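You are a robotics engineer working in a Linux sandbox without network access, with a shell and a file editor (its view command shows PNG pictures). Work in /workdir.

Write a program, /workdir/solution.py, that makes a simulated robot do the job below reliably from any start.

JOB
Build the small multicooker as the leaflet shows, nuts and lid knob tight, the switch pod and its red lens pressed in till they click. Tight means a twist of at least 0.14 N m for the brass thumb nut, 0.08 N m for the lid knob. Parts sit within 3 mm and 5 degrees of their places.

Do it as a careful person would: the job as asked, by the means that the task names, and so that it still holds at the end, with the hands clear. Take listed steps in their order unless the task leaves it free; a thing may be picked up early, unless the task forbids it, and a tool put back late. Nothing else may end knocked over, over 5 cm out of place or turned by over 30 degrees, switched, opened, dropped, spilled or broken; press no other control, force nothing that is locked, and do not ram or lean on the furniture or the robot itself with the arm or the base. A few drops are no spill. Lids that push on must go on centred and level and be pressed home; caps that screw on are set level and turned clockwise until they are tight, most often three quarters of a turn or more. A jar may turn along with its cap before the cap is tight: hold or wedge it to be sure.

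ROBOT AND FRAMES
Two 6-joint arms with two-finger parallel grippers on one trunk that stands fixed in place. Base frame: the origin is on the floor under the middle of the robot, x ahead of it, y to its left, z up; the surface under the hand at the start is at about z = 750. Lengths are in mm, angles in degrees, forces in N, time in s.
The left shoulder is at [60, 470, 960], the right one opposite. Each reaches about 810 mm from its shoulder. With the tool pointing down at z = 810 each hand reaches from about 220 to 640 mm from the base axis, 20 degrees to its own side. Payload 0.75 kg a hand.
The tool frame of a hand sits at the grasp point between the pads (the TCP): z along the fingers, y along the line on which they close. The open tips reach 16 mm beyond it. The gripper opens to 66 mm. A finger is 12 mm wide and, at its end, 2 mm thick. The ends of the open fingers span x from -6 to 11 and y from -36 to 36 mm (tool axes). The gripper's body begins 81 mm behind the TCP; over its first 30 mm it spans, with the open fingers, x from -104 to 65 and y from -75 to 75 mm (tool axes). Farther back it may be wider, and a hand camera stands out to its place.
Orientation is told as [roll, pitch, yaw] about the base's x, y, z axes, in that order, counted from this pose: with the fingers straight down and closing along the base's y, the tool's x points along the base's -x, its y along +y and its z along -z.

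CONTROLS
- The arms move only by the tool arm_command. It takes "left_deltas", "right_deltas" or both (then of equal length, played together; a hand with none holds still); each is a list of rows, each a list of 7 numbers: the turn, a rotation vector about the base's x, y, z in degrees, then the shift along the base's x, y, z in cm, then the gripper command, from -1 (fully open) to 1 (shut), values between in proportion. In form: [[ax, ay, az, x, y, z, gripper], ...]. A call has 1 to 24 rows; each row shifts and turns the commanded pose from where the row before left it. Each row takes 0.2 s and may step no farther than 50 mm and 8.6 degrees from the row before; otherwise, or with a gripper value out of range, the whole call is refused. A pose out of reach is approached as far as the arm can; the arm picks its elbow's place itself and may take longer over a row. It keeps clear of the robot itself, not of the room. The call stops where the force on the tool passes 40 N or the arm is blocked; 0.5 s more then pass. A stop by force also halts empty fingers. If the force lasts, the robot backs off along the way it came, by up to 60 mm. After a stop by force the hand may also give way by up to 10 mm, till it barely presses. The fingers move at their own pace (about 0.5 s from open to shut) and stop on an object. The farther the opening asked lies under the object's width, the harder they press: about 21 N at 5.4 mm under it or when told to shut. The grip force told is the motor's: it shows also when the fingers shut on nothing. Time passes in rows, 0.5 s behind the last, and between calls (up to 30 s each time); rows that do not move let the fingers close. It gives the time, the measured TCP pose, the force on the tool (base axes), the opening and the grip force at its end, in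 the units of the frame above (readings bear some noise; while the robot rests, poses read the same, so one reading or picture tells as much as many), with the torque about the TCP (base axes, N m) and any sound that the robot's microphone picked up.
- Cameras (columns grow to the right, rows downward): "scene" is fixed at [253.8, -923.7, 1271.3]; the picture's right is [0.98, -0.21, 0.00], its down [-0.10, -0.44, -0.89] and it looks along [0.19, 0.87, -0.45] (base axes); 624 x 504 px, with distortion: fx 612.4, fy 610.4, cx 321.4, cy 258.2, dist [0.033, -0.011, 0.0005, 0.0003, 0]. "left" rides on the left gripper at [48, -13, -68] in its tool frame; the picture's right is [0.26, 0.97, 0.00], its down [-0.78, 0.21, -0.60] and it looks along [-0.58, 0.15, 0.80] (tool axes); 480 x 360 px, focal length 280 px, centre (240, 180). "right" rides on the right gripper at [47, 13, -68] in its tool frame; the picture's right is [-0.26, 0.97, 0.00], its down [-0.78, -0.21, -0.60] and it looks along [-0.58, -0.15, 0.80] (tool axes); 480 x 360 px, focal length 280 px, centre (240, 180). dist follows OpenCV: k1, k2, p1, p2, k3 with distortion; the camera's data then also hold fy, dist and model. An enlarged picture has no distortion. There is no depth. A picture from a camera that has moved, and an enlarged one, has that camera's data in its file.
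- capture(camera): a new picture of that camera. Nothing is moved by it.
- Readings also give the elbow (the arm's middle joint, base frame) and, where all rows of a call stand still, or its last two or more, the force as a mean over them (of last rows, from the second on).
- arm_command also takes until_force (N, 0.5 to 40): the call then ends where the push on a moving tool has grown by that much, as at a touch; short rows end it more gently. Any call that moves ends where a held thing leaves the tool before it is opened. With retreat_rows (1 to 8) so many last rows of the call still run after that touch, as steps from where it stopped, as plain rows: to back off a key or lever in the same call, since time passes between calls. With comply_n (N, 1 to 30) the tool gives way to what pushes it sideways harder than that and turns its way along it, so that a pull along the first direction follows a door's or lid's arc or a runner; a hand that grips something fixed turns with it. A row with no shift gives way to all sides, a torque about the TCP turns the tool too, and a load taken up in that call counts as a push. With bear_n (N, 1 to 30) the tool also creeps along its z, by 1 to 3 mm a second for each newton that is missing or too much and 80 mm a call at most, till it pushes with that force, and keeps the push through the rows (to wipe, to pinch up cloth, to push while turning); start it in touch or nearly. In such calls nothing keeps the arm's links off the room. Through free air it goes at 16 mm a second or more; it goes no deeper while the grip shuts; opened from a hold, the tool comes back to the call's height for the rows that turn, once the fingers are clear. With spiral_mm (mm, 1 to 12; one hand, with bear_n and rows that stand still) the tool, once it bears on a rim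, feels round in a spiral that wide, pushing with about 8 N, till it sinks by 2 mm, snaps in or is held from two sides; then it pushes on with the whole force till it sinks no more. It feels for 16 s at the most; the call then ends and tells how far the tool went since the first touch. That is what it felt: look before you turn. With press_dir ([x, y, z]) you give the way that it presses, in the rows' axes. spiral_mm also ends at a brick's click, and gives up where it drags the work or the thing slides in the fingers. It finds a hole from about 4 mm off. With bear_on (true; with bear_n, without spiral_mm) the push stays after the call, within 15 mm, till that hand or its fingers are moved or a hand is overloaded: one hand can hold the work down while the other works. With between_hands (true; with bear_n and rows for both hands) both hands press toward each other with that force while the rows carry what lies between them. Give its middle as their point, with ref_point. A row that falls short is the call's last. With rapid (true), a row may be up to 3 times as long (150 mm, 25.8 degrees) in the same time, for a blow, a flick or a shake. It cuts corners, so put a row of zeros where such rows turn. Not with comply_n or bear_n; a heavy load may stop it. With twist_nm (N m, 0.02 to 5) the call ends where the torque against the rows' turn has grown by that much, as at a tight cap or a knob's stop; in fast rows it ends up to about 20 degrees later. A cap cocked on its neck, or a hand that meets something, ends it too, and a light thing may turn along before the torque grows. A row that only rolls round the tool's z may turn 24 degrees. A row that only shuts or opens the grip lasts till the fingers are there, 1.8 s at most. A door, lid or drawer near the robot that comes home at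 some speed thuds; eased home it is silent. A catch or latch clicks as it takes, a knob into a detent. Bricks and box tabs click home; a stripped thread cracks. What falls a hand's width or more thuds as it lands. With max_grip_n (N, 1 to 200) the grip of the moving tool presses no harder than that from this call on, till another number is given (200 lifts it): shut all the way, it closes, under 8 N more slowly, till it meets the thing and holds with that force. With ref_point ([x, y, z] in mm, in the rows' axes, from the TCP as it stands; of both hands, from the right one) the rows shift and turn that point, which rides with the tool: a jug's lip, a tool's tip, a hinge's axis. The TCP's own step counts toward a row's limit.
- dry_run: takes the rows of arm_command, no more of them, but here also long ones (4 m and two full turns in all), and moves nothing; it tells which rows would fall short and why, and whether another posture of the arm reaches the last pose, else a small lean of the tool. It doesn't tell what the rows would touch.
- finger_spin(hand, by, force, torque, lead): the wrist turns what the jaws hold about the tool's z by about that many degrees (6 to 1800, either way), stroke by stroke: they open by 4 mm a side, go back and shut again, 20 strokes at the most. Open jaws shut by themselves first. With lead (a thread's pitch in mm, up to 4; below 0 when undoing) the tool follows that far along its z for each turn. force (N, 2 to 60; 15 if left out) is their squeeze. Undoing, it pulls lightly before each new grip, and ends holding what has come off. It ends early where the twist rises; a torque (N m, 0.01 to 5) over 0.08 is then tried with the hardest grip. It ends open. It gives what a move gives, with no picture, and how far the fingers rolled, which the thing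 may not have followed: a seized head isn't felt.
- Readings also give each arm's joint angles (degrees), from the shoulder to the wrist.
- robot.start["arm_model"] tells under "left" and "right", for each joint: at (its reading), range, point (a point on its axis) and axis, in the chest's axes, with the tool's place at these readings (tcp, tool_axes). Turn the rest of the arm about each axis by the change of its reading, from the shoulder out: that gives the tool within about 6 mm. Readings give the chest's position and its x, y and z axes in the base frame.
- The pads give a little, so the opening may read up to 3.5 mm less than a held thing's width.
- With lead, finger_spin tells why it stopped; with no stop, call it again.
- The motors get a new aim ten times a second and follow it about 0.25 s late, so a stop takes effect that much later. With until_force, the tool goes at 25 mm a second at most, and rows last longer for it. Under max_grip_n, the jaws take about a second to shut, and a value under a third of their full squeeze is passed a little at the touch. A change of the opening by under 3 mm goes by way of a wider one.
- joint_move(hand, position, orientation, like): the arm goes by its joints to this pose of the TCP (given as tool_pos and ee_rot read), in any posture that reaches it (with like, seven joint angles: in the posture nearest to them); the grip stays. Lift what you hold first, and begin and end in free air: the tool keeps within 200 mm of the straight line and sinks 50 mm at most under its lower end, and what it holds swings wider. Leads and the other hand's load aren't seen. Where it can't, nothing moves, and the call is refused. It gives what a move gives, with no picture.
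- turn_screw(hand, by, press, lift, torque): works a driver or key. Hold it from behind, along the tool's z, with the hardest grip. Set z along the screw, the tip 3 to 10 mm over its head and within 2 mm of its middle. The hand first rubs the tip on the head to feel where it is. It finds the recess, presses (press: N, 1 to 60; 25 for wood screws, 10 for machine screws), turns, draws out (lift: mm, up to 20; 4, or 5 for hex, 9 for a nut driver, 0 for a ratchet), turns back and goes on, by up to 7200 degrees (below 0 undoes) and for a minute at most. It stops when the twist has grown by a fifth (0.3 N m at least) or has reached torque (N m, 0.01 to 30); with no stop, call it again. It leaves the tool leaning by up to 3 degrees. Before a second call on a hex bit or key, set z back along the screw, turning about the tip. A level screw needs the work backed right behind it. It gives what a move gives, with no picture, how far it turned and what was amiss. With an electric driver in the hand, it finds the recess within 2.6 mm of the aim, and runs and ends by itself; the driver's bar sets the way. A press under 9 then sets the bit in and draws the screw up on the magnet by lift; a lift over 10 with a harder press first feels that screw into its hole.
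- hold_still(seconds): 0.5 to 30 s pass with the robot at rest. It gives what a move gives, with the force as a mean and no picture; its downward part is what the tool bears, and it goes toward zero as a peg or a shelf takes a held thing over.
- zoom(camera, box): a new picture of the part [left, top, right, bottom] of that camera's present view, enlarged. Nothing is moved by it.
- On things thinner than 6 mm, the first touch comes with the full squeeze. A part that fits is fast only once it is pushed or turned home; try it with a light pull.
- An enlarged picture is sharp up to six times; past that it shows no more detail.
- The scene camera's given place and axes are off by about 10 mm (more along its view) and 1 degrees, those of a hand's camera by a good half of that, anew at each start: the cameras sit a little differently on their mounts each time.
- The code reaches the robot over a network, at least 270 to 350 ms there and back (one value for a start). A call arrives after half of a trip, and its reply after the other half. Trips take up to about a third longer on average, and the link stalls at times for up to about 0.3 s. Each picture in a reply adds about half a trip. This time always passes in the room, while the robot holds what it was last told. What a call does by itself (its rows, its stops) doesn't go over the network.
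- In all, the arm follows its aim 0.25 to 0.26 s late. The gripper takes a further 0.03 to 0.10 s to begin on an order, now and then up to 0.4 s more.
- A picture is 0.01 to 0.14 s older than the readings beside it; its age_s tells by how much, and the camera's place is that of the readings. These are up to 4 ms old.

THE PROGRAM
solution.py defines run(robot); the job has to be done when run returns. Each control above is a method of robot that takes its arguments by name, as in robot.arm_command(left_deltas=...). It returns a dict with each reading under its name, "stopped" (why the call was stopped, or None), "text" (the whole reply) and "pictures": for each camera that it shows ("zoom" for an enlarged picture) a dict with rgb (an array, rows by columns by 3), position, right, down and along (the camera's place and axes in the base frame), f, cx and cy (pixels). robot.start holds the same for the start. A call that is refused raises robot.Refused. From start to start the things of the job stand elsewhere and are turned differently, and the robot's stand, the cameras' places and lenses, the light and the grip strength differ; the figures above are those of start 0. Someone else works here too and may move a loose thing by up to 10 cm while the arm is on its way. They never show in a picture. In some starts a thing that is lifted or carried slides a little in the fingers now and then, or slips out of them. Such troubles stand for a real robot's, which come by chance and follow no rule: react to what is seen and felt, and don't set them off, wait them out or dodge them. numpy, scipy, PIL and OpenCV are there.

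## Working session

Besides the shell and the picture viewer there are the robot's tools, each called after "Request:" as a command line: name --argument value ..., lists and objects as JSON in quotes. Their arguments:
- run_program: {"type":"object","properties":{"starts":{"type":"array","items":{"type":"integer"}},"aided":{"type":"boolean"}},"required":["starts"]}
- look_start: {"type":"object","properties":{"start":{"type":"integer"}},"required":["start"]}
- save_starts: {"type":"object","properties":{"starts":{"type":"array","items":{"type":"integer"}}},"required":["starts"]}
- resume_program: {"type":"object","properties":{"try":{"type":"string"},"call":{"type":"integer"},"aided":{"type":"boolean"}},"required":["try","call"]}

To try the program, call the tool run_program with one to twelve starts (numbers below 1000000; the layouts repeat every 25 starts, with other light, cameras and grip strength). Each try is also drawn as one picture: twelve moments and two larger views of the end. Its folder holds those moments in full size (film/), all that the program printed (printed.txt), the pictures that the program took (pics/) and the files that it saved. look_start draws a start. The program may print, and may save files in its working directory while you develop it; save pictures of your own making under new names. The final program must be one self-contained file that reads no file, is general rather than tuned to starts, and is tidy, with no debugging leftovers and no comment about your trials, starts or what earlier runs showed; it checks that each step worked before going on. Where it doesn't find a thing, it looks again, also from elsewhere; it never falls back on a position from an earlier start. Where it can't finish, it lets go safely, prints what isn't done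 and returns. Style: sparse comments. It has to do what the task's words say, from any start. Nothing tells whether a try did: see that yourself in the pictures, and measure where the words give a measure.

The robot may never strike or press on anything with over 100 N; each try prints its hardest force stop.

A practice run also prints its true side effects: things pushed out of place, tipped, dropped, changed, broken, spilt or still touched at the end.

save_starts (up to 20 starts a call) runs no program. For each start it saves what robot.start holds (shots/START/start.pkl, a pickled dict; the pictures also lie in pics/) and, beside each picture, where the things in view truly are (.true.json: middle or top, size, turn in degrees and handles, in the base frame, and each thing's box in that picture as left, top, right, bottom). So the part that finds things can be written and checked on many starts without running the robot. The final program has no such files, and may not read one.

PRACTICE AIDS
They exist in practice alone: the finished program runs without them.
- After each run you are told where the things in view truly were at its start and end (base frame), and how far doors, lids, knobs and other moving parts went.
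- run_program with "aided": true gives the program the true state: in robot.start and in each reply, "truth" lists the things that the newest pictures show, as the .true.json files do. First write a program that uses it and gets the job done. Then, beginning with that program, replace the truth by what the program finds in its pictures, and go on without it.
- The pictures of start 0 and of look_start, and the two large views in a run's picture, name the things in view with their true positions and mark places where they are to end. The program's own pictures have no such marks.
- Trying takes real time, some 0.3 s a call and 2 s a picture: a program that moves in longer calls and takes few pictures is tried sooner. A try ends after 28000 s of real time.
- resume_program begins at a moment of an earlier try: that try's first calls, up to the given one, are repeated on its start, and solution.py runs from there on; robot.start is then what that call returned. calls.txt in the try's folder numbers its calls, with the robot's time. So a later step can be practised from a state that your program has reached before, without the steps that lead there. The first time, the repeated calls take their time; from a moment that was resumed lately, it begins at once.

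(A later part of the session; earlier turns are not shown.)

```bash
cd /workdir && cat src/g_world.py src/h_plan.py | head -c 29000
```

```text
# ---------------------------------------------------------------- what is where

class Thing:
    """A part and its pose, which is None while it is lost; `last` then tells where it was."""

    def __init__(self, kind, T=None):
        self.kind, self.shape, self.T = kind, kind.shape, T
        self.built, self.loose, self.clicked, self.last = False, False, False, None

    @property
    def middle(self):
        return apply(self.T, self.kind.middle)

    def lose(self, where):
        self.T, self.last = None, np.r_[where[:2], MAT_Z]


class World:
    """The mat, the fixtures and the parts; `shunned` holds the hands and tool poses with which something has failed."""

    def __init__(self, origin):
        self.origin = origin
        self.things = [Thing(kind) for kind in KINDS.values() for _ in range(COUNTS[kind.name])]
        self.obstacles = [(MAT, pose(origin))]
        self.leaflet, self.shunned = None, []

    def all(self, name):
        return [thing for thing in self.things if thing.kind.name == name]

    def solids(self, skip=()):
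        return [(FIXTURES, pose(self.origin))] + [(t.shape, t.T) for t in self.things if t.T is not None and t not in skip]

    def inset(self, points):
        """How far inside the mat's edge the points lie."""
        p = np.asarray(points)[..., :2] - self.origin[:2]
        return np.minimum(p - MAT_LOW, MAT_HIGH - p).min(-1)

    def floor(self, points):
        return np.where(self.inset(points) > 0, MAT_Z, TABLE_Z)

    def decks(self, point):
        """The heights of those built parts under the point on which a small part can lie."""
        decks = [("base", (0, 0, 20.0), 77), ("plate", (0, 0, 14.0), 50)] + [("plate", (*post, 11.0), 14) for post in POSTS]
        return [t.T[2, 3] + at[2] for name, at, radius in decks for t in self.all(name)
                if t.built and norm((point - apply(t.T, at))[:2]) < radius]

    def spots(self, pitch):
        """Points all over that part of the table on which things may lie."""
        xs, ys = np.meshgrid(np.arange(-212, 250, pitch), np.arange(-580, 581, pitch), indexing="ij")
        points = np.stack([xs, ys, 0 * xs], -1) + self.origin
        points[..., 2] = self.floor(points)
        return points

    def bare(self, points):
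        """Whether nothing stands on or over these points."""
        return ~np.any([shape.blocks(apply(inv(T), points), 5000 * T[2, :3]) for shape, T in self.solids()], 0)

    def open_space(self, skip, kept):
        """A function that tells how far points on the table lie from anything there and from the outlines `kept`."""
        spots = self.spots(3.0)
        free = np.pad(np.ones(np.array(spots.shape[:2]) - 2, np.uint8), 1)

        def cells(points):
            return (points - spots[0, 0])[..., [1, 0]] / 3.0

        outlines = [apply(T, piece.edges[:, :3]) for shape, T in self.solids(skip) for piece in shape.pieces]
        for outline in outlines + list(kept) + [self.leaflet.corners]:
            cv2.fillConvexPoly(free, cv2.convexHull(cells(outline).round().astype(np.int32)), 0)
        space = cv2.distanceTransform(free, cv2.DIST_L2, 5) * 3.0
        return lambda points: sample(space, cells(points) + 0.5)

    def laid(self, kind, R, xy):
        """The pose in which a part with the axes R rests with its middle over xy."""
        T = pose(np.r_[xy[:2], 0] - R @ kind.middle, R)
        points = apply(T, kind.shape.points)
        return shifted(T, EZ * np.max(self.floor(points) - points[:, 2]))

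    def fence_leaflet(self):
        """Keeps the hands out of the place behind the parts where the leaflet leans."""
        points = np.vstack([apply(t.T, t.kind.hull) for t in self.things if t.T is not None]) - self.origin
        front = max(208, points[np.abs(points[:, 1]) < 280, 0].max(initial=0) + 8)
        corners = mirrored([(front, 300, -12), (front + 115, 300, 260), (front + 400, 300, 260), (front + 400, 300, -12)])
        self.leaflet = Block(PALE, corners + self.origin)

    def room(self, balls, skip=(), within=12.0):
        """The room that each ball has, counted up to `within`."""
        (x, y, z), r = np.moveaxis(balls[..., :3], -1, 0), balls[..., 3]
        found = np.minimum.reduce([r + within, z - TABLE_Z, np.maximum(x - 140, z - 860),
                                   np.maximum(np.hypot(x - 60, np.abs(y) - 470) - 105, z - 1000)]) - r
        if self.leaflet:
            found = np.minimum(found, self.leaflet.distance(balls[..., :3].reshape(-1, 3)).reshape(r.shape) - r)
        for shape, T in self.obstacles + self.solids(skip):
            found = np.minimum(found, room_from(shape, T, balls, within))
        return found


def room_from(shape, T, balls, within):
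    """The room that the shape at T leaves each ball, counted up to `within`."""
    found, centre = np.full(balls.shape[:-1], within), apply(T, shape.centre)
    near = sum((balls[..., k] - centre[k]) ** 2 for k in range(3)) < (shape.radius + within + balls[..., 3]) ** 2
    if near.any():
        balls = balls[near]
        found[near] = shape.distance(apply(inv(T), balls[:, :3]), balls[:, 3] + within) - balls[:, 3]
    return found


# ---------------------------------------------------------------- finding things in pictures

def find_mat(views, lines_at):
    """The origin of the mat: that crossing of its grid which puts its edges where they show."""
    share = np.linspace(0.03, 0.97, 24)[:, None]
    corners = np.array([MAT_LOW, (MAT_HIGH[0], MAT_LOW[1]), MAT_HIGH, (MAT_LOW[0], MAT_HIGH[1])])
    edge = np.vstack([a + share * (b - a) for a, b in zip(corners, np.roll(corners, -1, 0))])
    inward = np.repeat([(0, 1), (-1, 0), (0, -1), (1, 0)], len(share), 0)
    origins = np.array(list(itertools.product(range(5, 15), range(-6, 7)))) * GRID + lines_at - [3.8, 8.9]
    score = np.zeros(len(origins))
    for view, side in itertools.product(views, (1, -1)):
        xy = origins[:, None] + edge + side * 20 * inward
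        uv = view.project(np.dstack([xy, np.full(xy.shape[:2], MAT_Z)]))
        score += side * np.sum((view.likeness(BLUE, uv) - 0.4) * view.frames(uv), 1)
    return np.r_[origins[score.argmax()], MAT_Z]


def colour_share(shape, T, views, others=()):
    """How well the colours in the pictures agree with the shape at T."""
    pick = np.arange(0, len(shape.skin), len(shape.skin) // 150 + 1)
    points, normals = apply(T, shape.skin[pick, :3] + 0.4 * shape.skin[pick, 3:]), shape.skin[pick, 3:] @ T[:3, :3].T
    total, weights = 0.0, 1e-6
    for view in views:
        weight = np.maximum(np.sum(unit(view.camera[:3, 3] - points) * normals, 1), 0)
        weight *= view.shows(points, [(shape, T)] + list(others))
        for colour in set(shape.colours[pick]):
            total += np.sum(view.likeness(colour, view.project(points)) * weight * (shape.colours[pick] == colour))
        weights += weight.sum()
    return total / weights


def proposals(world, kind, views, others, near, within):
    """Places, the likeliest first, where the pictures show the colours of this kind of part."""
    shape = kind.shape
    pitch = np.clip(shape.radius / 4, 4, 10)
    spots = world.spots(pitch)
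    wanted = norm(spots - near)[..., None] < within if near is not None else np.ones(spots.shape[:2] + (1,), bool)
    spots, best = spots[wanted[..., 0]], np.full(wanted.shape[:2], -1.0)
    masks = [view.free.copy() for view in views]
    for (view, mask), (other, T) in itertools.product(zip(views, masks), others):
        for piece in other.pieces if near is None or other not in (BASE, PLATE) else ():
            view.cover(apply(T, piece.edges[::3, :3]), mask)
    for rest in kind.rests[:2]:
        top = np.nonzero((shape.skin[:, 3:] @ rest[2] > 0.3) & ~shape.blocks(shape.skin[:, :3] + 0.3 * shape.skin[:, 3:], 2000 * rest[2]))[0]
        top = top[np.linspace(0, len(top) - 1, int(np.clip(shape.radius / 2, 6, 30))).astype(int)]
        lowest = (kind.hull @ rest[2]).min()
        inner = (shape.skin[top, :3] - kind.middle) @ rest.T
        inner[:, 2] = shape.skin[top, :3] @ rest[2] - lowest
        inner = (rot(2, 137.5 * np.arange(len(top)) - heading(inner)) @ inner[..., None])[..., 0]
        outer = ring_points(norm(inner[:, :2]).max() + 0.6 * inner[:, 2].max() + 5, inner[:, 2].mean(), 6)
        colours = np.r_[shape.colours[top], np.full(6, np.bincount(shape.colours[top]).argmax())]
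        signs = np.r_[np.full(len(top), 1 / len(top)), np.full(6, -0.6 / 6)]
        total, weights = np.zeros(len(spots)), np.zeros(len(spots))
        for view, mask in zip(views, masks):
            seen = np.nonzero(sample(mask, view.project(spots + EZ * inner[:, 2].mean())))[0]
            uv = view.project(spots[seen, None] + np.r_[inner, outer])
            free = sample(mask, uv)
            value = sum((view.likeness(c, uv[:, colours == c]) * free[:, colours == c]) @ signs[colours == c] for c in set(colours))
            weight = (view.f / norm(spots[seen] - view.camera[:3, 3])) ** 2
            total[seen] += weight * value
            weights[seen] += weight * (free[:, :len(top)].mean(1))
        best[wanted[..., 0]] = np.maximum(best[wanted[..., 0]], total / (weights + 0.3))
    peaks = (best >= cv2.dilate(best, np.ones((7, 7)))) & (best > 0.12)
    return world.spots(pitch)[peaks][np.argsort(-best[peaks])]


def best_views(views, point, radius, others, count=3):
    points = point + np.r_[ring_points(0.7 * radius, 0, 8), [EZ * radius / 2]]
    worth = np.array([view.shows(points, others).mean() * view.scale(point) ** 0.7 for view in views])
    return [views[k] for k in np.argsort(-worth)[:count] if worth[k] > 0.3 * worth.max()]


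def stances(world, kind, spot):
    """The poses in which the part may rest about the spot, in groups, each with its likelihood and sway."""
    inset, reach = world.inset(spot), norm(kind.hull[:, :2]).max()
    levels = [z for z, there in ((MAT_Z, inset > -12), (TABLE_Z, inset < -3)) if there] + world.decks(spot)
    downhill = unit(np.array([world.inset(spot - e) - world.inset(spot + e) for e in np.eye(3)]))
    steepest = min(np.degrees(np.arctan(1.2 * (MAT_Z - TABLE_Z) / reach)), 30)
    tilts = np.linspace(0, steepest, 3 if steepest > 12 else 2)[1:] if -reach - 5 < inset < 12 else ()
    for k, rest in enumerate(kind.rests):
        if kind.name == "paddle" and k == 0:
            slots = [pose(world.origin + STAND, rot(2, 90))] + [shifted(t.T, 3 * EZ) for t in world.all("holder") if t.built]
            for slot, lean in itertools.product(slots, (-10, -5, 0, 5, 10)):
                if norm((spot - slot[:3, 3])[:2]) < 40:
                    yield slot @ pose(0.3 * abs(lean) * EZ, rot(2, [-8, 0, 8]) @ rot(1, lean)), 1, 2.5
            continue
        Rs = rot(2, kind.headings(rest, 10 if kind.shape.radius > 50 else 24 if kind.round else 15)) @ rest
        for z in levels:
            Ts = pose(spot * [1, 1, 0] - Rs @ kind.middle, Rs)
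            yield shifted(Ts, EZ * (z - (kind.hull @ rest[2]).min() - Ts[0, 2, 3])), (1, 0.8, 0.7)[min(k, 2)], kind.sway
        for tilt in tilts if k < 2 else ():
            yield [world.laid(kind, rotvec(tilt * np.cross(EZ, downhill)) @ R, spot) for R in Rs], (0.9, 0.7)[k], 4.0


def evidence(shape, views, T, offsets, blurred):
    """How much speaks for the shape at T shifted by each offset, when it may lie `blurred` mm off."""
    total = 0.0
    for view in views:
        level = int(np.clip(np.round(np.log2(blurred * view.scale(apply(T, shape.centre)))), 0, 4))
        on, whole = view.support(view.lines(shape, T, most=200), T, offsets, level)
        total = total + on - 0.25 * whole
    return total


def hunt(shape, views, T, spread, others, reach):
    """As `snap`, but also from the likeliest level shifts within reach, lest the lines catch on the wrong edges."""
    offsets = np.array(list(itertools.product(*[np.linspace(-reach, reach, 13)] * 2, [0])))
    scores = np.float32(evidence(shape, views, T, offsets, reach / 8)).reshape(13, 13)
    peaks = np.nonzero((scores >= cv2.dilate(scores, np.ones((3, 3)))).ravel())[0]
    fits = [refine(shape, views, shifted(T, offsets[k]), T, spread, others, 1.0) for k in peaks[np.argsort(-scores.ravel()[peaks])[:3]]]
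    return max(fits + [snap(shape, views, T, spread, others, 0.6 * reach)], key=lambda fit: fit.share)


def spun(shape, views, T):
    """The pose T, turned a little about its own axis to where most speaks for it."""
    return max(T @ pose((0, 0, 0), rot(2, np.arange(-12, 12.1, 1.5))), key=lambda U: evidence(shape, views, U, np.zeros((1, 3)), 1.2)[0])


def outdoes(fit, other):
    """Whether clearly more of the fit's lines lie on edges, by share and by length."""
    margin = min(0.07, 100 / (fit.length + 1))
    return fit.share > other.share + margin and (fit.share - margin / 2) * fit.length > other.share * other.length


def merit_of(shape, fit, views, others):
    least = 2.5 * shape.radius * views[0].scale(fit.T[:3, 3])
    shown = 1 if shape.radius > 30 else max(view.shows(apply(fit.T, shape.points[::9]), others).mean() for view in views)
    return fit.share * colour_share(shape, fit.T, views, others) ** 0.4 * fit.length / np.hypot(fit.length, least) * min(1, 0.3 + 1.4 * shown)


def search(world, kind, views, spot, others, before=None):
    """The merit and the best fit of this kind of part about the spot, be it as `before` or resting in any way."""
    shape = kind.shape
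    others = [(s, T) for s, T in others if norm(apply(T, s.centre) - spot) < s.radius + shape.radius + 120]
    views = best_views(views, spot + kind.middle / 2 if before is None else apply(before, kind.middle), shape.radius, others)
    if not views:
        return 0.0, None
    pitch = np.clip(shape.radius / 8, 2, 4.5)
    offsets = np.array(list(itertools.product(*[np.arange(-4, 5) * pitch] * 2, [0])))

    def settled(T, likely, sway):
        spread = about(spread_of([sway, sway, 8], [5, 5, 0.5 + 0.4 * sway]), T, apply(T, shape.centre))
        fit = refine(shape, views, T, T, spread, others, 1.6 * pitch)
        if fit.share > 0.25:
            fit = refine(shape, views, fit.T, T, spread, others, 0.7 * pitch)
        return (fit.share - 0.3) * fit.length * likely, fit, likely, sway

    tries = []
    for Ts, likely, sway in stances(world, kind, spot):
        scores = np.array([evidence(shape, views[:2], T, offsets, 0.6 * pitch) for T in Ts])
        for rank, k in enumerate(np.argsort(-scores.max(1))[:2]):
            tries.append((scores[k].max() * likely * 0.8 ** rank, shifted(Ts[k], offsets[scores[k].argmax()]), likely, sway))
    tries.sort(key=lambda t: -t[0])
    found = [settled(*t[1:]) for t in tries[:1] + [t for t in tries[1:5] if t[0] > 0.5 * tries[0][0]]]
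    if before is not None:
        moved = shifted(before, offsets[evidence(shape, views[:2], before, offsets, 0.6 * pitch).argmax()])
        found += [settled(T, likely, 0.4 if tilt_of(before) < 2 else 3.0) for T, likely in ((before, 1.15), (moved, 1.1))]
    _, fit, likely, sway = max(found, key=lambda f: f[0])
    if not kind.round and tilt_of(fit.T) < 35 and fit.share > 0.25:
        Ts = fit.T @ pose((0, 0, 0), rot(2, kind.headings(np.eye(3), 200 / shape.radius)))
        scores = np.array([evidence(shape, views, T, np.zeros((1, 3)), 2.0)[0] for T in Ts])
        peaks = np.nonzero((scores >= np.roll(scores, 1)) & (scores >= np.roll(scores, -1)))[0]
        found += [settled(Ts[k], likely, sway) for k in peaks[np.argsort(-scores[peaks])[:3]]]
    fit = max(found, key=lambda f: f[0])[1]
    return merit_of(shape, fit, views, others), fit


def about(spread, T, pivot):
    """The covariance of the pose T from one whose turns are about the pivot."""
    lever = np.eye(6)
    lever[3:, :3] = np.radians(np.cross(np.eye(3), T[:3, 3] - pivot)).T
    return lever @ spread @ lever.T


def detect(world, thing, views, near=None, within=0.0, taken=()):
    """Looks for a part in the pictures, away from the other parts and the points `taken`; returns its merit and pose."""
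    others, best = world.solids([thing]), (0.0, None)
    taken = list(taken) + [apply(T, thing.kind.middle) for shape, T in others if shape is thing.shape]
    spots = list(proposals(world, thing.kind, views, others, near, within)[:30 if near is None and thing.shape.radius < 30 else 7])
    for spot in spots if near is None else [np.r_[near[:2], world.floor(near)]] + spots:
        merit, fit = search(world, thing.kind, views, spot, others)
        if merit > best[0] and thing.kind.name != "paddle":
            points = apply(fit.T, thing.shape.points[::7])
            depth = -np.min([s.distance(apply(inv(T), points), 0) for s, T in others], 0)
            twin = any(norm(point - apply(fit.T, thing.kind.middle)) < 12 for point in taken)
            merit *= 0 if twin or depth.max() > 4 or np.mean(depth > 0.5) > 0.12 else 0.7 if depth.max() > 1.5 else 1
        if merit > best[0] and not (world.leaflet and world.leaflet.distance(apply(fit.T, thing.kind.hull)).mean() < -8):
            best = merit, fit.T
        if best[0] > (0.4 if thing.shape.radius > 30 else 0.45):
            break
    return best


# ---------------------------------------------------------------- planning

class Setback(Exception):
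    """Something did not work out, and may be tried again."""
    weight = 1


class Impasse(Setback):
    """There is no way to do something as things stand."""


class Missing(Setback):
    """A whole search has been in vain."""
    weight = 4


def hover(T, share=1.0):
    """Where the tool waits before it goes to the pose T."""
    return shifted(T, share * (15 * EZ - 45 * T[..., :3, 2]))


def arm_balls(hand, T, balls):
    """The balls that ride on the tool at the poses T, and those of the forearm."""
    elbow, wrist = (p[..., None, :] for p in hand.chain.links(hand.readings_for(T))[3:5])
    forearm = wrist + np.linspace(0.15, 1, 6)[:, None] * (elbow - wrist)
    centres = np.concatenate([apply(T, balls[..., :3]), forearm], -2)
    radii = np.concatenate([balls[..., 3:], np.full(balls.shape[:-2] + (6, 1), 38.0)], -2)
    return np.concatenate([centres, np.broadcast_to(radii, centres.shape[:-1] + (1,))], -1)


def carried_balls(hand):
    balls = hand_balls(hand.opening if hand.held else hand.width)
    if hand.held is None:
        return balls
    load = hand.held.kind.balls
    return np.r_[balls, np.c_[apply(hand.hold, load[:, :3]), load[:, 3]]]


def strain(hand, T):
    """How awkward the tool poses T are for the arm: infinite where it cannot take them."""
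    q = hand.readings_for(T)
    beyond = np.maximum(np.maximum([-120, -80, 50, 0, 30, -90] - q, q - [120, 58, 150, 0, 110, 90]), 0)
    cost = np.sum((beyond / [30, 6, 16, 60, 12, 35]) ** 2, -1) + (np.maximum(39 - q[..., 2], 0) / 4) ** 2
    return np.where(hand.allows(q, T), cost, np.inf)


def blindness(hand, points):
    """What it costs that these points in the tool's frame lie beyond the picture's top, or on the side that the camera sees badly."""
    _, down, ahead = apply(inv(MOUNTS[hand.name]), points).T
    return (np.maximum(-down / ahead - 0.43, 0) / 0.14) ** 2 + 2 * (points[:, 1] * hand.chain.side > 50)


def misgivings(world, hand, T):
    """What it costs that the tool poses T are like those with which the hand has failed."""
    cost = 0.0
    for failed in (U for h, U in world.shunned if h is hand):
        apart, turned = norm(T[..., :3, 3] - failed[:3, 3]), 3 - np.einsum("...ij,ij", T[..., :3, :3], failed[:3, :3])
        cost += 4 * np.exp(-(apart / 25) ** 2 - turned / 0.06) + 1.5 * np.exp(-(apart / 60) ** 2)
    return cost


def climb(hand, T, height):
    """Two poses over T: straight up while the elbow stays bent, then at the height and drawn in as far as need be."""
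    rise, inward = max(height - T[2, 3], 0), unit((hand.chain.shoulder - T[:3, 3]) * [1, 1, 0])
    bent = np.clip(hand.readings_for(T)[2] - 12, 18, 30)
    ups = shifted(T, np.linspace(rise, 0, 30)[:, None] * EZ)
    ins = shifted(ups[0], np.arange(0, 300, 5.0)[:, None] * inward)
    return [Ts[np.argmax(hand.readings_for(Ts)[:, 2] > bent)] for Ts in (ups, ins)]


def route(world, hand, goal, step):
    """Joint readings that lead up, across and down to the goal, no higher than need be."""
    balls = carried_balls(hand)

    def through(q, poses, pace, straight):
        way = [q]
        for k, T in enumerate(poses):
            if norm(gap(hand.tool_at(way[-1]), T)) > 2 or k == len(poses) - 1:
                leg = np.clip(hand.track(T, way[-1], pace, straight or k != len(poses) // 2), JOINT_LOW, JOINT_HIGH)
                way += [*leg, leg[-1]]
        return np.array(way)

    best = -np.inf, None
    for height in np.arange(min(hand.tool[2, 3], goal[2, 3]), 1150, 20.0):
        poses = climb(hand, hand.tool, height) + climb(hand, goal, height)[::-1]
        top, bent = hand.track(poses[0], straight=True)[-1], min(26, hand.readings_for(np.array(poses))[:, 2].min() - 1.5)
        for straight in (True, False)[hand.held is None:]:
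            way = through(top, poses[1:], 15.0, straight)
            if np.abs(np.diff(way, axis=0)).max() < 20 and way[:, 2].min() > bent and hand.clears_stand(way).all():
                least = world.room(arm_balls(hand, hand.tool_at(way), balls), [hand.held], 15.0).min()
                best = max(best, (least, poses, straight), key=lambda found: found[0])
        if best[0] > 12:
            break
    if best[0] < 2:
        raise Setback("there is no free way for the %s arm" % hand.name)
    way = through(hand.q, best[1], step, best[2])
    return np.r_[way[1:], hand.track(goal, way[-1], min(step, 30.0), True)]


def vantage(world, hands, point, distance, avoid=()):
    """The hand and the tool pose for a look at the point, along another line than those in `avoid`."""
    R = tool_axes(np.arange(0, 360, 20.0)[:, None], np.arange(-36, 37, 9.0)).reshape(-1, 3, 3)
    options = []
    for hand, far in itertools.product(hands, (1, 1.25, 1.6)):
        mount = hand.rig.cal.mount(hand.name)
        sight = R @ mount[:3, :3] @ unit(np.array([0, -0.15, 1]))
        T = pose(point - far * distance * sight - R @ mount[:3, 3], R)
        cost = strain(hand, T) + misgivings(world, hand, T) + ((np.degrees(np.arccos(-sight[:, 2])) - 18) / 14) ** 2 + 8 * (far - 1)
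        cost += norm(hand.readings_for(T) - hand.q) / 150 + sum(4 * np.exp((sight @ line - 1) * 12) for line in avoid)
        options += [(cost[k], hand, T[k], sight[k]) for k in np.nonzero(cost < np.inf)[0]]
    for _, hand, T, sight in sorted(options, key=lambda o: o[0]):
        if world.room(arm_balls(hand, T, np.r_[hand_balls(FULL_OPEN), FINGER_BALLS]), within=25.0).min() > 20:
            return hand, T, sight
    raise Setback("a place cannot be looked at")


class Move:
    """One way to carry a part: the hand, its grip (a pose in the part's frame) and the pose that the part gets."""

    def __init__(self, hand, grip, goal, final):
        self.hand, self.grip, self.goal, self.final = hand, grip, goal, final


def lies_under(thing, points, margin):
    """Whether the thing is in the way of what has these points, as that comes down from above."""
    own, sides = apply(thing.T, thing.shape.points), ConvexHull(points[:, :2]).equations
    return np.any((own[:, 2] > points[:, 2].min() - 1) & ((own[:, :2] @ sides[:, :2].T + sides[:, 2]).max(1) < margin))


class Planner:
    """Finds how to get a part to a pose, setting it down on the way where the grip or the hand has to change.

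    Other loose parts, unless they count as `fixed`, may be set aside first at a price.
    """
    DETOUR = 6.0

    def __init__(self, world, hands, thing, kept, fixed, grips=None):
        self.world, self.hands, self.thing, self.kind, self.kept = world, hands, thing, thing.kind, kept
        self.holder = next((hand for hand in hands if hand.held is thing), None)
        self.grips = (grips or thing.kind.grips) + ([Grip(inv(self.holder.hold), self.holder.grip.width)] if self.holder else [])
        self.poses = np.array([grip.T for grip in self.grips])
        self.balls = np.array([hand_balls(grip.opening) for grip in self.grips])
        self.movable = [t for t in world.things if t.T is not None and t is not thing
                        and not (self.holder or t.built or t in fixed or t.kind.name == "base")]
        self.prices = np.array([np.inf] + [8 + t.shape.radius / 4 + 10 * (t.kind.name == "paddle") for t in self.movable])

    def crowding(self, hand, T, balls):
        """What it costs that the fixed things, and each movable one, are near as the hand goes to the poses T."""
        found = np.zeros((len(T), len(self.prices)))
        found[:, 0] = strain(hand, hover(T)) / 5
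        for poses in (T, hover(T, 0.25), hover(T, 0.6), hover(T), shifted(T, 25 * EZ)):
            for live in np.array_split(np.nonzero(found[:, 0] < np.inf)[0], len(T) // 200 + 1):
                if len(live):
                    arm = arm_balls(hand, poses[live], balls[live])
                    room = np.array([self.world.room(arm, self.movable + [self.thing], 4.5)]
                                    + [room_from(t.shape, t.T, arm, 4.5) for t in self.movable])
                    bare = room + np.minimum(arm[..., 3] / 4, 5)
                    cost = np.where(bare > -1, ((4.5 - room) / 2) ** 2 + 50 * (bare < 1), np.inf)
                    found[live] = np.maximum(found[live], cost.max(2).T)
        return found

    def options(self, T, shifts=np.zeros((1, 3)), checked=True, lift=0.0, push=None, drop=0.0):
        """For the part at T moved by each shift: the cost of each hand and grip, and the look-alike turn to go with it.

        With `lift`, the part has to be fitted there from that far above; with `push`, the fingers are to close that way.
        """
        tools = shifted(T, drop * EZ) @ self.kind.alike[:, None] @ self.poses
        lowest = (np.einsum("sgk,gnk->sgn", tools[..., 2, :3], self.balls[..., :3]) - self.balls[..., 3]).min(2) + tools[..., 2, 3]
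        ground = TABLE_Z if checked else apply(T, self.kind.hull)[:, 2].min()
        turn, index = np.nonzero((lowest > ground + 0.7) & (tools[..., 2, 2] < 0.05) & (np.abs(tools[..., 2, 1]) < 0.55))
        tools = tools[turn, index]
        own = np.array([grip.cost for grip in self.grips])[index] + ((180 - tilt_of(tools)) / (15 if lift else 28)) ** 2 + 25 * tools[:, 2, 1] ** 2
        if push is not None:
            own += 100 * (1 - np.abs(tools[:, :3, 1] @ push)) + 4 * ((tools[:, :3, 3] - T[:3, 3]) @ push > 30)
        cost = np.full((len(shifts), len(self.hands), len(self.kind.alike), len(self.grips)), np.inf, np.float32)
        for h, hand in enumerate(self.hands if len(tools) else ()):
            poses = shifted(tools, shifts[:, None])
            found = own + strain(hand, poses) + misgivings(self.world, hand, poses)
            if lift:
                found += 2 * strain(hand, shifted(tools, lift * EZ)) + blindness(hand, inv(self.poses)[index, :3, 3])
            elif checked:
                found += strain(hand, shifted(tools, (32 if self.kind.name == "paddle" else 15) * EZ)) / 2
            live = np.nonzero(found[0] < np.inf)[0]
            if checked and len(live):
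                found[0, live] += np.minimum(self.crowding(hand, tools[live], self.balls[index[live]]), self.prices).sum(1)
            cost[:, h, turn, index] = found
        return cost.min(2), cost.argmin(2)

    def first(self):
        """The options for taking the part from where it is."""
        if self.holder is None:
            return [a[0] for a in self.options(self.thing.T)]
        cost = np.full((len(self.hands), len(self.grips)), np.inf)
        cost[self.hands.index(self.holder), -1] = 0
        return cost, np.zeros(cost.shape, int)

    def cheapest(self, cost, turn):
        """The hand and the grip of the cheapest of these options."""
        if cost.min() == np.inf:
            raise Impasse("no hand can get at the %s" % self.kind.name)
        h, g = np.unravel_index(cost.argmin(), cost.shape)
        return self.hands[h], Grip(self.kind.alike[turn[h, g]] @ self.poses[g], self.grips[g].width)

    def blockers(self, move):
        """The things that have to be set aside for the move, and the outlines of the room that it needs."""
        tools, balls = np.array([self.thing.T, move.goal]) @ move.grip.T, hand_balls(move.grip.opening)
        near = (self.crowding(move.hand, tools, np.array([balls] * 2)) > self.prices)[:, 1:].any(0)
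        part = apply(move.goal, self.kind.hull)
        outlines = [np.vstack([centres + (balls[:, 3:] + 5) * out for out in ring_points(1, 0, 8)]) for centres in apply(tools, balls[:, :3])]
        return [t for t, blocks in zip(self.movable, near) if blocks or lies_under(t, part, 5)], outlines + [part]

    def stopovers(self, T, shifts=np.zeros((1, 3)), checked=True):
        """The options for setting the part down at T moved by each shift, and the costs of taking it up again."""
        down, turn = self.options(T, shifts, checked, drop=self.kind.drop)
       
```

```bash
cd /workdir && cat src/g_world.py src/h_plan.py | tail -c +28900; cat src/e_rig.py
```

```text
ng it up again."""
        down, turn = self.options(T, shifts, checked, drop=self.kind.drop)
        return down, turn, self.options(T, shifts, checked)[0] if self.kind.drop else down

    def stages(self, rests):
        """Free places on the table: the part's poses there, their costs, and the options at each."""
        world, kind, found = self.world, self.kind, []
        small = [t for t in self.movable if t.shape.radius < 45 < kind.shape.radius]
        space, cleared = (world.open_space([self.thing] + gone, self.kept) for gone in ([], small))
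        spots = world.spots(10.0).reshape(-1, 3)
        spots = spots[np.min([norm((spots - hand.chain.shoulder)[:, :2]) for hand in self.hands], 0) < 680]
        square = (spots[:, :2] // 60) @ [1, 100]
        for rest, yaw in ((rest, yaw) for rest in rests for yaw in kind.headings(rest, 30)):
            T = shifted(world.laid(kind, rot(2, yaw) @ rest, world.origin), -world.origin)
            outline = apply(T, kind.hull) * [1, 1, 0]
            outline = outline[cv2.convexHull(np.float32(outline[:, :2]), returnPoints=False)[:, 0]]
            outline = np.vstack([outline[::len(outline) // 24 + 1] * k for k in np.linspace(0, 1, int(kind.shape.radius / 18) + 2)])
            free = space(spots[:, None] + outline).min(1)
            level = np.where(world.inset(spots) > 0, world.inset(spots[:, None] + 0.8 * outline).min(1),
                             -world.inset(spots[:, None] + outline).max(1)) > 8
            price = (np.maximum(45 - free, 0) / 20) ** 2 + 20 * (free < 12) + 0.5 * (spots[:, 2] < MAT_Z)
            price[~level | (cleared(spots[:, None] + outline).min(1) < 12)] = np.inf
            order = np.argsort(price)[:np.sum(price < np.inf)]
            chosen = order[np.unique(square[order], return_index=True)[1]]
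            if len(chosen):
                options = self.stopovers(shifted(T, spots[chosen[0]]), spots[chosen] - spots[chosen[0]], False)
                found += zip(shifted(T, spots[chosen]), price[chosen], *options)
        return found

    def plan(self, goal, lift, screwed=False, aside=False):
        """The first move toward the goal; with `aside`, one that ends on the table."""
        last, last_turn = (a[0] for a in self.options(goal, checked=not aside, lift=lift))
        if screwed:
            last[:, 1:] = np.inf
            elbows = np.array([hand.readings_for(goal @ self.poses[0])[2] for hand in self.hands])
            last[:, 0] += (np.maximum(62 - elbows, 0) / 6) ** 2
        first, first_turn = self.first

        def move(h, g, T, turn, final):
            before = self.kind.alike[first_turn[h, g]]
            grip = Grip(before @ self.poses[g], self.grips[g].width)
            return Move(self.hands[h], grip, T @ self.kind.alike[turn[h, g]] @ inv(before), final)

        direct = first + last + (np.inf if aside else 0)
        least, best = direct.min(), move(*np.unravel_index(direct.argmin(), direct.shape), goal, last_turn, True)
        bound = self.DETOUR + first.min() + last.min() + 2
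        standing = [] if self.kind.name == "paddle" else self.kind.rests[:1]
        lying, upended = ([R for R in self.kind.rests if abs(R[2, 2] - z) < 0.1] for z in (0, -1))
        stages = []
        for rests, limit in ((standing, bound), (lying, bound + 20), (upended, 1e6)):
            if least > limit and rests:
                stages += self.stages(rests)
                found = self.detour(stages, first, last, least)
                if found:
                    least, best = found[0], move(*found[1:], False)
        if least == np.inf:
            raise Impasse("no hand can take the %s to its place" % self.kind.name)
        return best

    def detour(self, stages, first, last, limit):
        """The cheapest way over the stages, if under the limit: its cost, then hand, grip, pose and turns of its first move."""
        if not stages:
            return None
        poses, price, down, turn, up = (np.array(column) for column in zip(*stages))
        checked = np.zeros(len(poses), bool)
        for _ in range(120):
            ahead, chain = last, []
            for _ in range(3):
                onward = (up + ahead).reshape(len(up), -1)
                landing = down + (onward.min(1) + price + self.DETOUR)[:, None, None]
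                chain.append((landing.argmin(0), landing.min(0) < last, onward.argmin(1)))
                ahead = np.minimum(last, landing.min(0))
            total = first + landing.min(0)
            if not total.min() < limit:
                return None
            h, g = held = np.unravel_index(total.argmin(), total.shape)
            used = []
            for stage, staged, onward in chain[::-1]:
                if used and not staged[held]:
                    break
                used.append(stage[held])
                held = np.unravel_index(onward[used[-1]], total.shape)
            if checked[used].all():
                return total.min(), h, g, shifted(poses[used[0]], self.kind.drop * EZ), turn[used[0]]
            for k in set(used) - set(np.nonzero(checked)[0]):
                down[k], turn[k], up[k] = (a[0] for a in self.stopovers(poses[k]))
                checked[k] = True
                price += ~checked * np.maximum(1 - norm(poses[:, :3, 3] - poses[k, :3, 3]) / 150, 0)
        return None


def swept_gap(points, start, sites):
    """How far each point stays from the base as it slides from the pose `start` to each of the sites."""
    gaps = []
    for centre, radius in (([0, 0, 0], 87), ([-108, 0, 0], 38)):
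        a, run = apply(start, centre)[:2], (apply(sites, [centre])[:, :, :2] - apply(start, centre)[:2])
        share = np.clip(np.sum((points[:, :2] - a) * run, -1) / (np.sum(run * run, -1) + 1e-9), 0, 1)
        gaps.append(norm(points[:, :2] - a - share[..., None] * run) - radius)
    return np.minimum(*gaps)


def in_the_way(thing, start, sites):
    """For each site, whether the thing would hinder the base on its way there."""
    points = apply(thing.T, thing.kind.hull[::len(thing.kind.hull) // 40 + 1])
    return (norm(sites[:, :3, 3] - start[:3, 3]) > 5) & (swept_gap(points, start, sites).min(1) < 8)


def choose_site(world, hands, fixed):
    """A pose for the base in which one arm reaches the posts and the lid's knob with its tool upright."""
    start = world.all("base")[0].T
    steps = np.array(list(itertools.product(range(-90, 61, 10), range(-345, 346, 15), range(-24, 25, 12))), float)
    sites = pose(start[:3, 3] + steps * [1, 1, 0], rot(2, steps[:, 2]) @ start[:3, :3])
    tools = pose(apply(sites, [(*post, 66) for post in POSTS] + [(0, 0, 180)]), tool_axes(0))
    elbows = [hand.readings_for(tools)[..., 2].min(1) for hand in hands]
    cost = np.min([np.where(e > 34, (np.maximum(60 - e, 0) / 9) ** 2, np.inf) for e in elbows], 0)
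    cost += norm(steps[:, :2]) / 100 + (steps[:, 2] / 24) ** 2 + 2 * steps.any(1)
    cost[(world.inset(sites[:, :3, 3]) < 95) | (world.inset(apply(sites, [(-108, 0, 0)])[:, 0]) < 5)] = np.inf
    sites, cost = sites[cost < np.inf], cost[cost < np.inf]
    fixtures = FIXTURES.points[::20] + world.origin
    cost[swept_gap(fixtures, start, sites).min(1) < 8] += 100
    for thing in world.things:
        name, apart = thing.kind.name, norm((sites[:, :3, 3] - thing.middle)[:, :2])
        if name == "paddle":
            cost += (np.maximum(200 - apart, 0) / 25) ** 2
        elif name != "base":
            shut_in = (apart < 100 + 0.8 * thing.shape.radius) & (name not in ("spring", "spacer", "plate", "nut", "thermostat"))
            blocks = in_the_way(thing, start, sites)
            cost += (blocks | shut_in) * (1.5 + (thing.shape.radius / 35) ** 2 + 10 * (name == "shell")) + 100 * blocks * (thing in fixed)
    return sites[cost.argmin()]


# ---------------------------------------------------------------- the arms

PLAY = np.array([0.26, 0.73, 0.48, 0.12, 0.1, 0.33])
SAG = np.array([0, 0.17, 0.115, 0, 0, 0])
NOISE = np.array([0.12, 0.2, 0.3, 0.35, 0.5, 0.4])
FULL_OPEN = 66.0
# Balls on the tool that the robot keeps out of the corner (x, z) of its own stand.
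GUARD = np.array([(x, side * y, z, radius) for side in (1, -1) for x, y, z, radius in (
    (3, 35, 4, 22), (0, 38, -46, 40), (0, 56, -88, 34), (51, 13, -79, 23), (-98, 11, -111, 26))], float)
STAND_CORNER = np.array([173.0, 833.0])


class Hand:
    """One arm. Poses given to it and told by it are true ones, not readings.

    `aim` is where the joints would come to rest but for their friction, which acts like play.
    `hold` is the held part's pose in the tool's frame; the hand is not `sure` of it where a picture does not bear it out.
    """

    def __init__(self, rig, name):
        self.rig, self.name = rig, name
        self.chain = rig.cal.chains[name]
        self.read(rig.robot.start)
        self.aim, self.lessons = self.q, 0
        self.drift = np.eye(4)
        self.width = FULL_OPEN
        self.held = self.hold = self.taken = self.grip = None
        self.sure, self.slides = True, 0

    def read(self, reply):
        roll, pitch, yaw = reply[self.name + "_ee_rot"]
        told = pose(reply[self.name + "_tool_pos"], rot(2, yaw) @ rot(1, pitch) @ rot(0, roll) @ rot(1, 180))
        angles = np.delete(reply[self.name + "_joint angles"], 2)
        T, trust = self.chain.forward(angles), np.array([1, 1, 1, 0.1, 0.1, 0.1])
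        J = self.chain.jacobian(angles, T[:3, 3])[0]
        self.q = angles + np.linalg.solve(J.T * trust @ J + np.eye(6), J.T * trust @ gap(T, told))
        self.opening = reply[self.name + "_opening"]
        self.squeeze = reply[self.name + "_grasp_force"]
        self.spin, self.twist = self.chain.side * self.q[5], -T[:3, 2] @ reply[self.name + "_wrist_torque"]

    def tool_at(self, q):
        return self.drift @ self.chain.forward(q + self.rig.cal.joint_errors(self.name, q.reshape(-1, 6)[-1]))

    @property
    def tool(self):
        return self.tool_at(self.q)

    @property
    def camera(self):
        return self.tool @ self.rig.cal.mount(self.name)

    @property
    def gripping(self):
        return self.opening > max(self.grip.width - 6, 0.4 * self.grip.width)

    def readings_for(self, T):
        """The joint readings at which the tool truly has the poses T."""
        q = self.chain.inverse(inv(self.drift) @ T)
        return q - self.rig.cal.joint_errors(self.name, q.reshape(-1, 6)[-1])

    def clears_stand(self, q):
        balls = apply(self.chain.forward(q), GUARD[:, :3])
        return np.all(norm(np.maximum(balls[..., ::2] - STAND_CORNER, 0)) > GUARD[:, 3], -1)

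    def allows(self, q, T):
        """Whether the arm can take the readings q, which are those of the poses T."""
        within = np.array(np.all((q > JOINT_LOW + 0.5) & (q < JOINT_HIGH - 0.5), -1))
        near = within & np.all(T[..., ::2, 3] < STAND_CORNER + 150, -1)
        within[near] = self.clears_stand(q[near])
        return within

    def reaches(self, T):
        return self.allows(self.readings_for(T), T)

    def track(self, goal, start=None, step=45.0, straight=False):
        """Joint readings, one for each row, from `start` to the true pose `goal`."""
        q0 = self.q if start is None else start
        share = np.linspace(0, 1, 25)[:, None]
        if straight:
            origin = self.tool_at(q0)
            whole = gap(origin, goal) * share
            turns = Rotation.from_rotvec(whole[:, :3], degrees=True).as_matrix()
            way = self.readings_for(pose(origin[:3, 3] + whole[:, 3:], turns @ origin[:3, :3]))
            way += (1 - share) * (q0 - way[0])
        else:
            way = q0 + share * (self.readings_for(goal) - q0)
        poses = self.chain.forward(way)
        turns = Rotation.from_matrix(poses[1:, :3, :3] @ np.swapaxes(poses[:-1, :3, :3], 1, 2)).magnitude()
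        cost = np.maximum(norm(np.diff(poses[:, :3, 3], axis=0)) / step, np.degrees(turns) / min(7.2, 1 + step / 3))
        cost = np.r_[0, np.cumsum(cost + 1e-6)]
        marks = np.linspace(0, cost[-1], int(np.ceil(cost[-1])) + 1)[1:]
        return np.stack([np.interp(marks, cost, way[:, j]) for j in range(6)], -1)

    def steadied(self, way, point):
        """The way with those of the big joints at rest that would hardly turn; the others keep `point` on course."""
        still = np.r_[np.abs(way - self.q).max(0)[:3] < [0.13, 0.2, 0.12], [False] * 3]
        J = self.chain.jacobian(way[-1], point)[0] * np.array([0.8, 0.8, 0.8, 1, 1, 0.6])[:, None]
        skipped = (way - self.q) * still
        return way - skipped + skipped @ (np.linalg.pinv(J * ~still) @ J).T

    def command(self, aim):
        return self.chain.forward(aim - SAG * self.chain.jacobian(aim, EZ)[1])

    def rows_for(self, way):
        """Rows that lead the joints along `way`, each joint's play being taken up as it turns."""
        aim, at, rows = self.aim, self.q, []
        last = self.command(aim)
        for q in way:
            moved = np.abs(q - at) > 0.03
            aim, at = np.where(moved, q + PLAY * np.sign(q - at), aim), np.where(moved, q, at)
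            step = gap(last, self.command(aim))
            parts = int(max(norm(step[:3]) / 8.5, norm(step[3:]) / 49.5)) + 1
            rows += [self.row(step / parts)] * parts
            last = nudged(last, step)
        return rows, aim, at

    def row(self, step=np.zeros(6)):
        return [float(v) for v in (*step[:3], *step[3:] / 10, 1 - 2 * self.width / FULL_OPEN)]


class Rig:
    """The robot: moves the hands and takes pictures."""

    def __init__(self, robot):
        self.robot = robot
        model = robot.start["arm_model"]
        chest = np.round(robot.start["chest position"])
        self.cal = Calibration({name: Chain(side, chest + model[name]["point"][1])
                                for name, side in (("left", -1), ("right", 1))})
        self.hands = [Hand(self, name) for name in ("left", "right")]
        self.snapped, self.pops = False, 0

    def take(self, reply):
        self.snapped |= "snap" in str(reply.get("heard"))
        self.pops += "pop" in str(reply.get("heard"))
        for hand in self.hands:
            if hand.name + "_tool_pos" in reply:
                hand.read(reply)
        return reply

    def send(self, rows, **options):
        """Plays the rows of each hand; returns why that was cut short, or None."""
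        count = max(len(r) for r in rows.values())
        rows = {hand: r + [hand.row()] * (count - len(r)) for hand, r in rows.items()}
        for first in range(0, count, 24):
            reply = self.take(self.robot.arm_command(**{hand.name + "_deltas": r[first:first + 24] for hand, r in rows.items()},
                                                     **options))
            short = np.array(re.findall(r"short by ([\d.]+) mm and ([\d.]+) deg", reply["text"]), float).reshape(-1, 2)
            if reply["stopped"] or np.any(short > [4, 2]):
                for hand in rows:
                    hand.aim, hand.lessons = hand.q, 0
                return reply["stopped"] or "a pose is out of reach"
        return None

    def follow(self, ways, rest=1, touching=False, **options):
        """Leads each hand along its joint readings; unless it may be touching something, learns from where it ends."""
        plans = {hand: hand.rows_for(way) for hand, way in ways.items()}
        stopped = self.send({hand: plan[0] + [hand.row()] * rest for hand, plan in plans.items()}, **options)
        for hand, (_, aim, at) in plans.items():
            if not stopped:
                hand.lessons += not touching
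                gain = max(0.25, 1 / (hand.lessons + 0.3))
                miss = (hand.q - at) * 14 / max(14, norm(gap(hand.chain.forward(at), hand.chain.forward(hand.q))))
                lesson = gain * miss + 0.8 * (1 - gain) * (miss - np.clip(miss, -NOISE, NOISE))
                hand.aim = aim + lesson * (np.abs(aim - hand.aim) > 0.01) * (not touching)
        return stopped

    def line(self, hand, goal, step=12.0, point=None, **options):
        """Goes straight toward the goal, as far as the elbow stays bent."""
        way = hand.track(goal, step=step, straight=True)
        way = way[:max(1, np.argmax(np.r_[way[:, 2] < min(JOINT_LOW[2] + 0.5, hand.q[2]), True]))]
        return self.follow({hand: hand.steadied(way, apply(goal, 12 * EZ) if point is None else point)}, **options)

    def roll(self, hand, to, pace, **options):
        """Turns the last joint alone, clockwise toward greater angles."""
        by = to - hand.chain.side * hand.aim[5]
        count = int(abs(by) / pace) + 1
        stopped = self.send({hand: [hand.row(np.r_[hand.command(hand.aim)[:3, 2] * by / count, 0, 0, 0])] * count}, **options)
        if not stopped:
            hand.aim = np.r_[(hand.aim if hand.held else hand.q)[:5], hand.chain.side * to]
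        return stopped

    def bear_down(self, hand, by):
        """Aims the tool `by` mm lower with the shoulder alone; the other joints' friction keeps it from pushing sideways."""
        lift = max(hand.aim[1], hand.q[1] + PLAY[1]) + np.degrees(by / norm((hand.tool[:3, 3] - hand.chain.shoulder)[:2]))
        last, hand.aim = hand.command(hand.aim), np.r_[hand.aim[0], lift, hand.aim[2:]]
        return self.send({hand: [hand.row(gap(last, hand.command(hand.aim))), hand.row()]})

    def set_fingers(self, hand, width, slack=False):
        """Sets the opening; with `slack`, first takes all strain out of the arm."""
        rows = []
        if slack:
            rows, hand.aim = [hand.row(gap(hand.command(hand.aim), hand.command(hand.q)))], hand.q
        hand.width = float(np.clip(width, 0, FULL_OPEN))
        self.send({hand: rows + [hand.row()]})
        if hand.opening < hand.width - 3 or (hand.opening > hand.width + 3 and hand.squeeze < 10):
            self.send({hand: [hand.row()] * 3})

    def shoot(self, hand, box=None):
        if box is None:
            return self.take(self.robot.capture(camera=hand.name))["pictures"][hand.name]
        return self.take(self.robot.zoom(camera=hand.name, box=[float(v) for v in box]))["pictures"]["zoom"]

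    def locate(self, hand, picture, learn=True):
        """Corrects the hand's pose by the grid in the picture; tells whether that could be done."""
        camera = self.cal.locate(hand.name, hand.q, picture, learn)
        if camera is not None:
            hand.drift = camera @ inv(self.cal.camera(hand.name, hand.q)[0])
        return camera is not None
```

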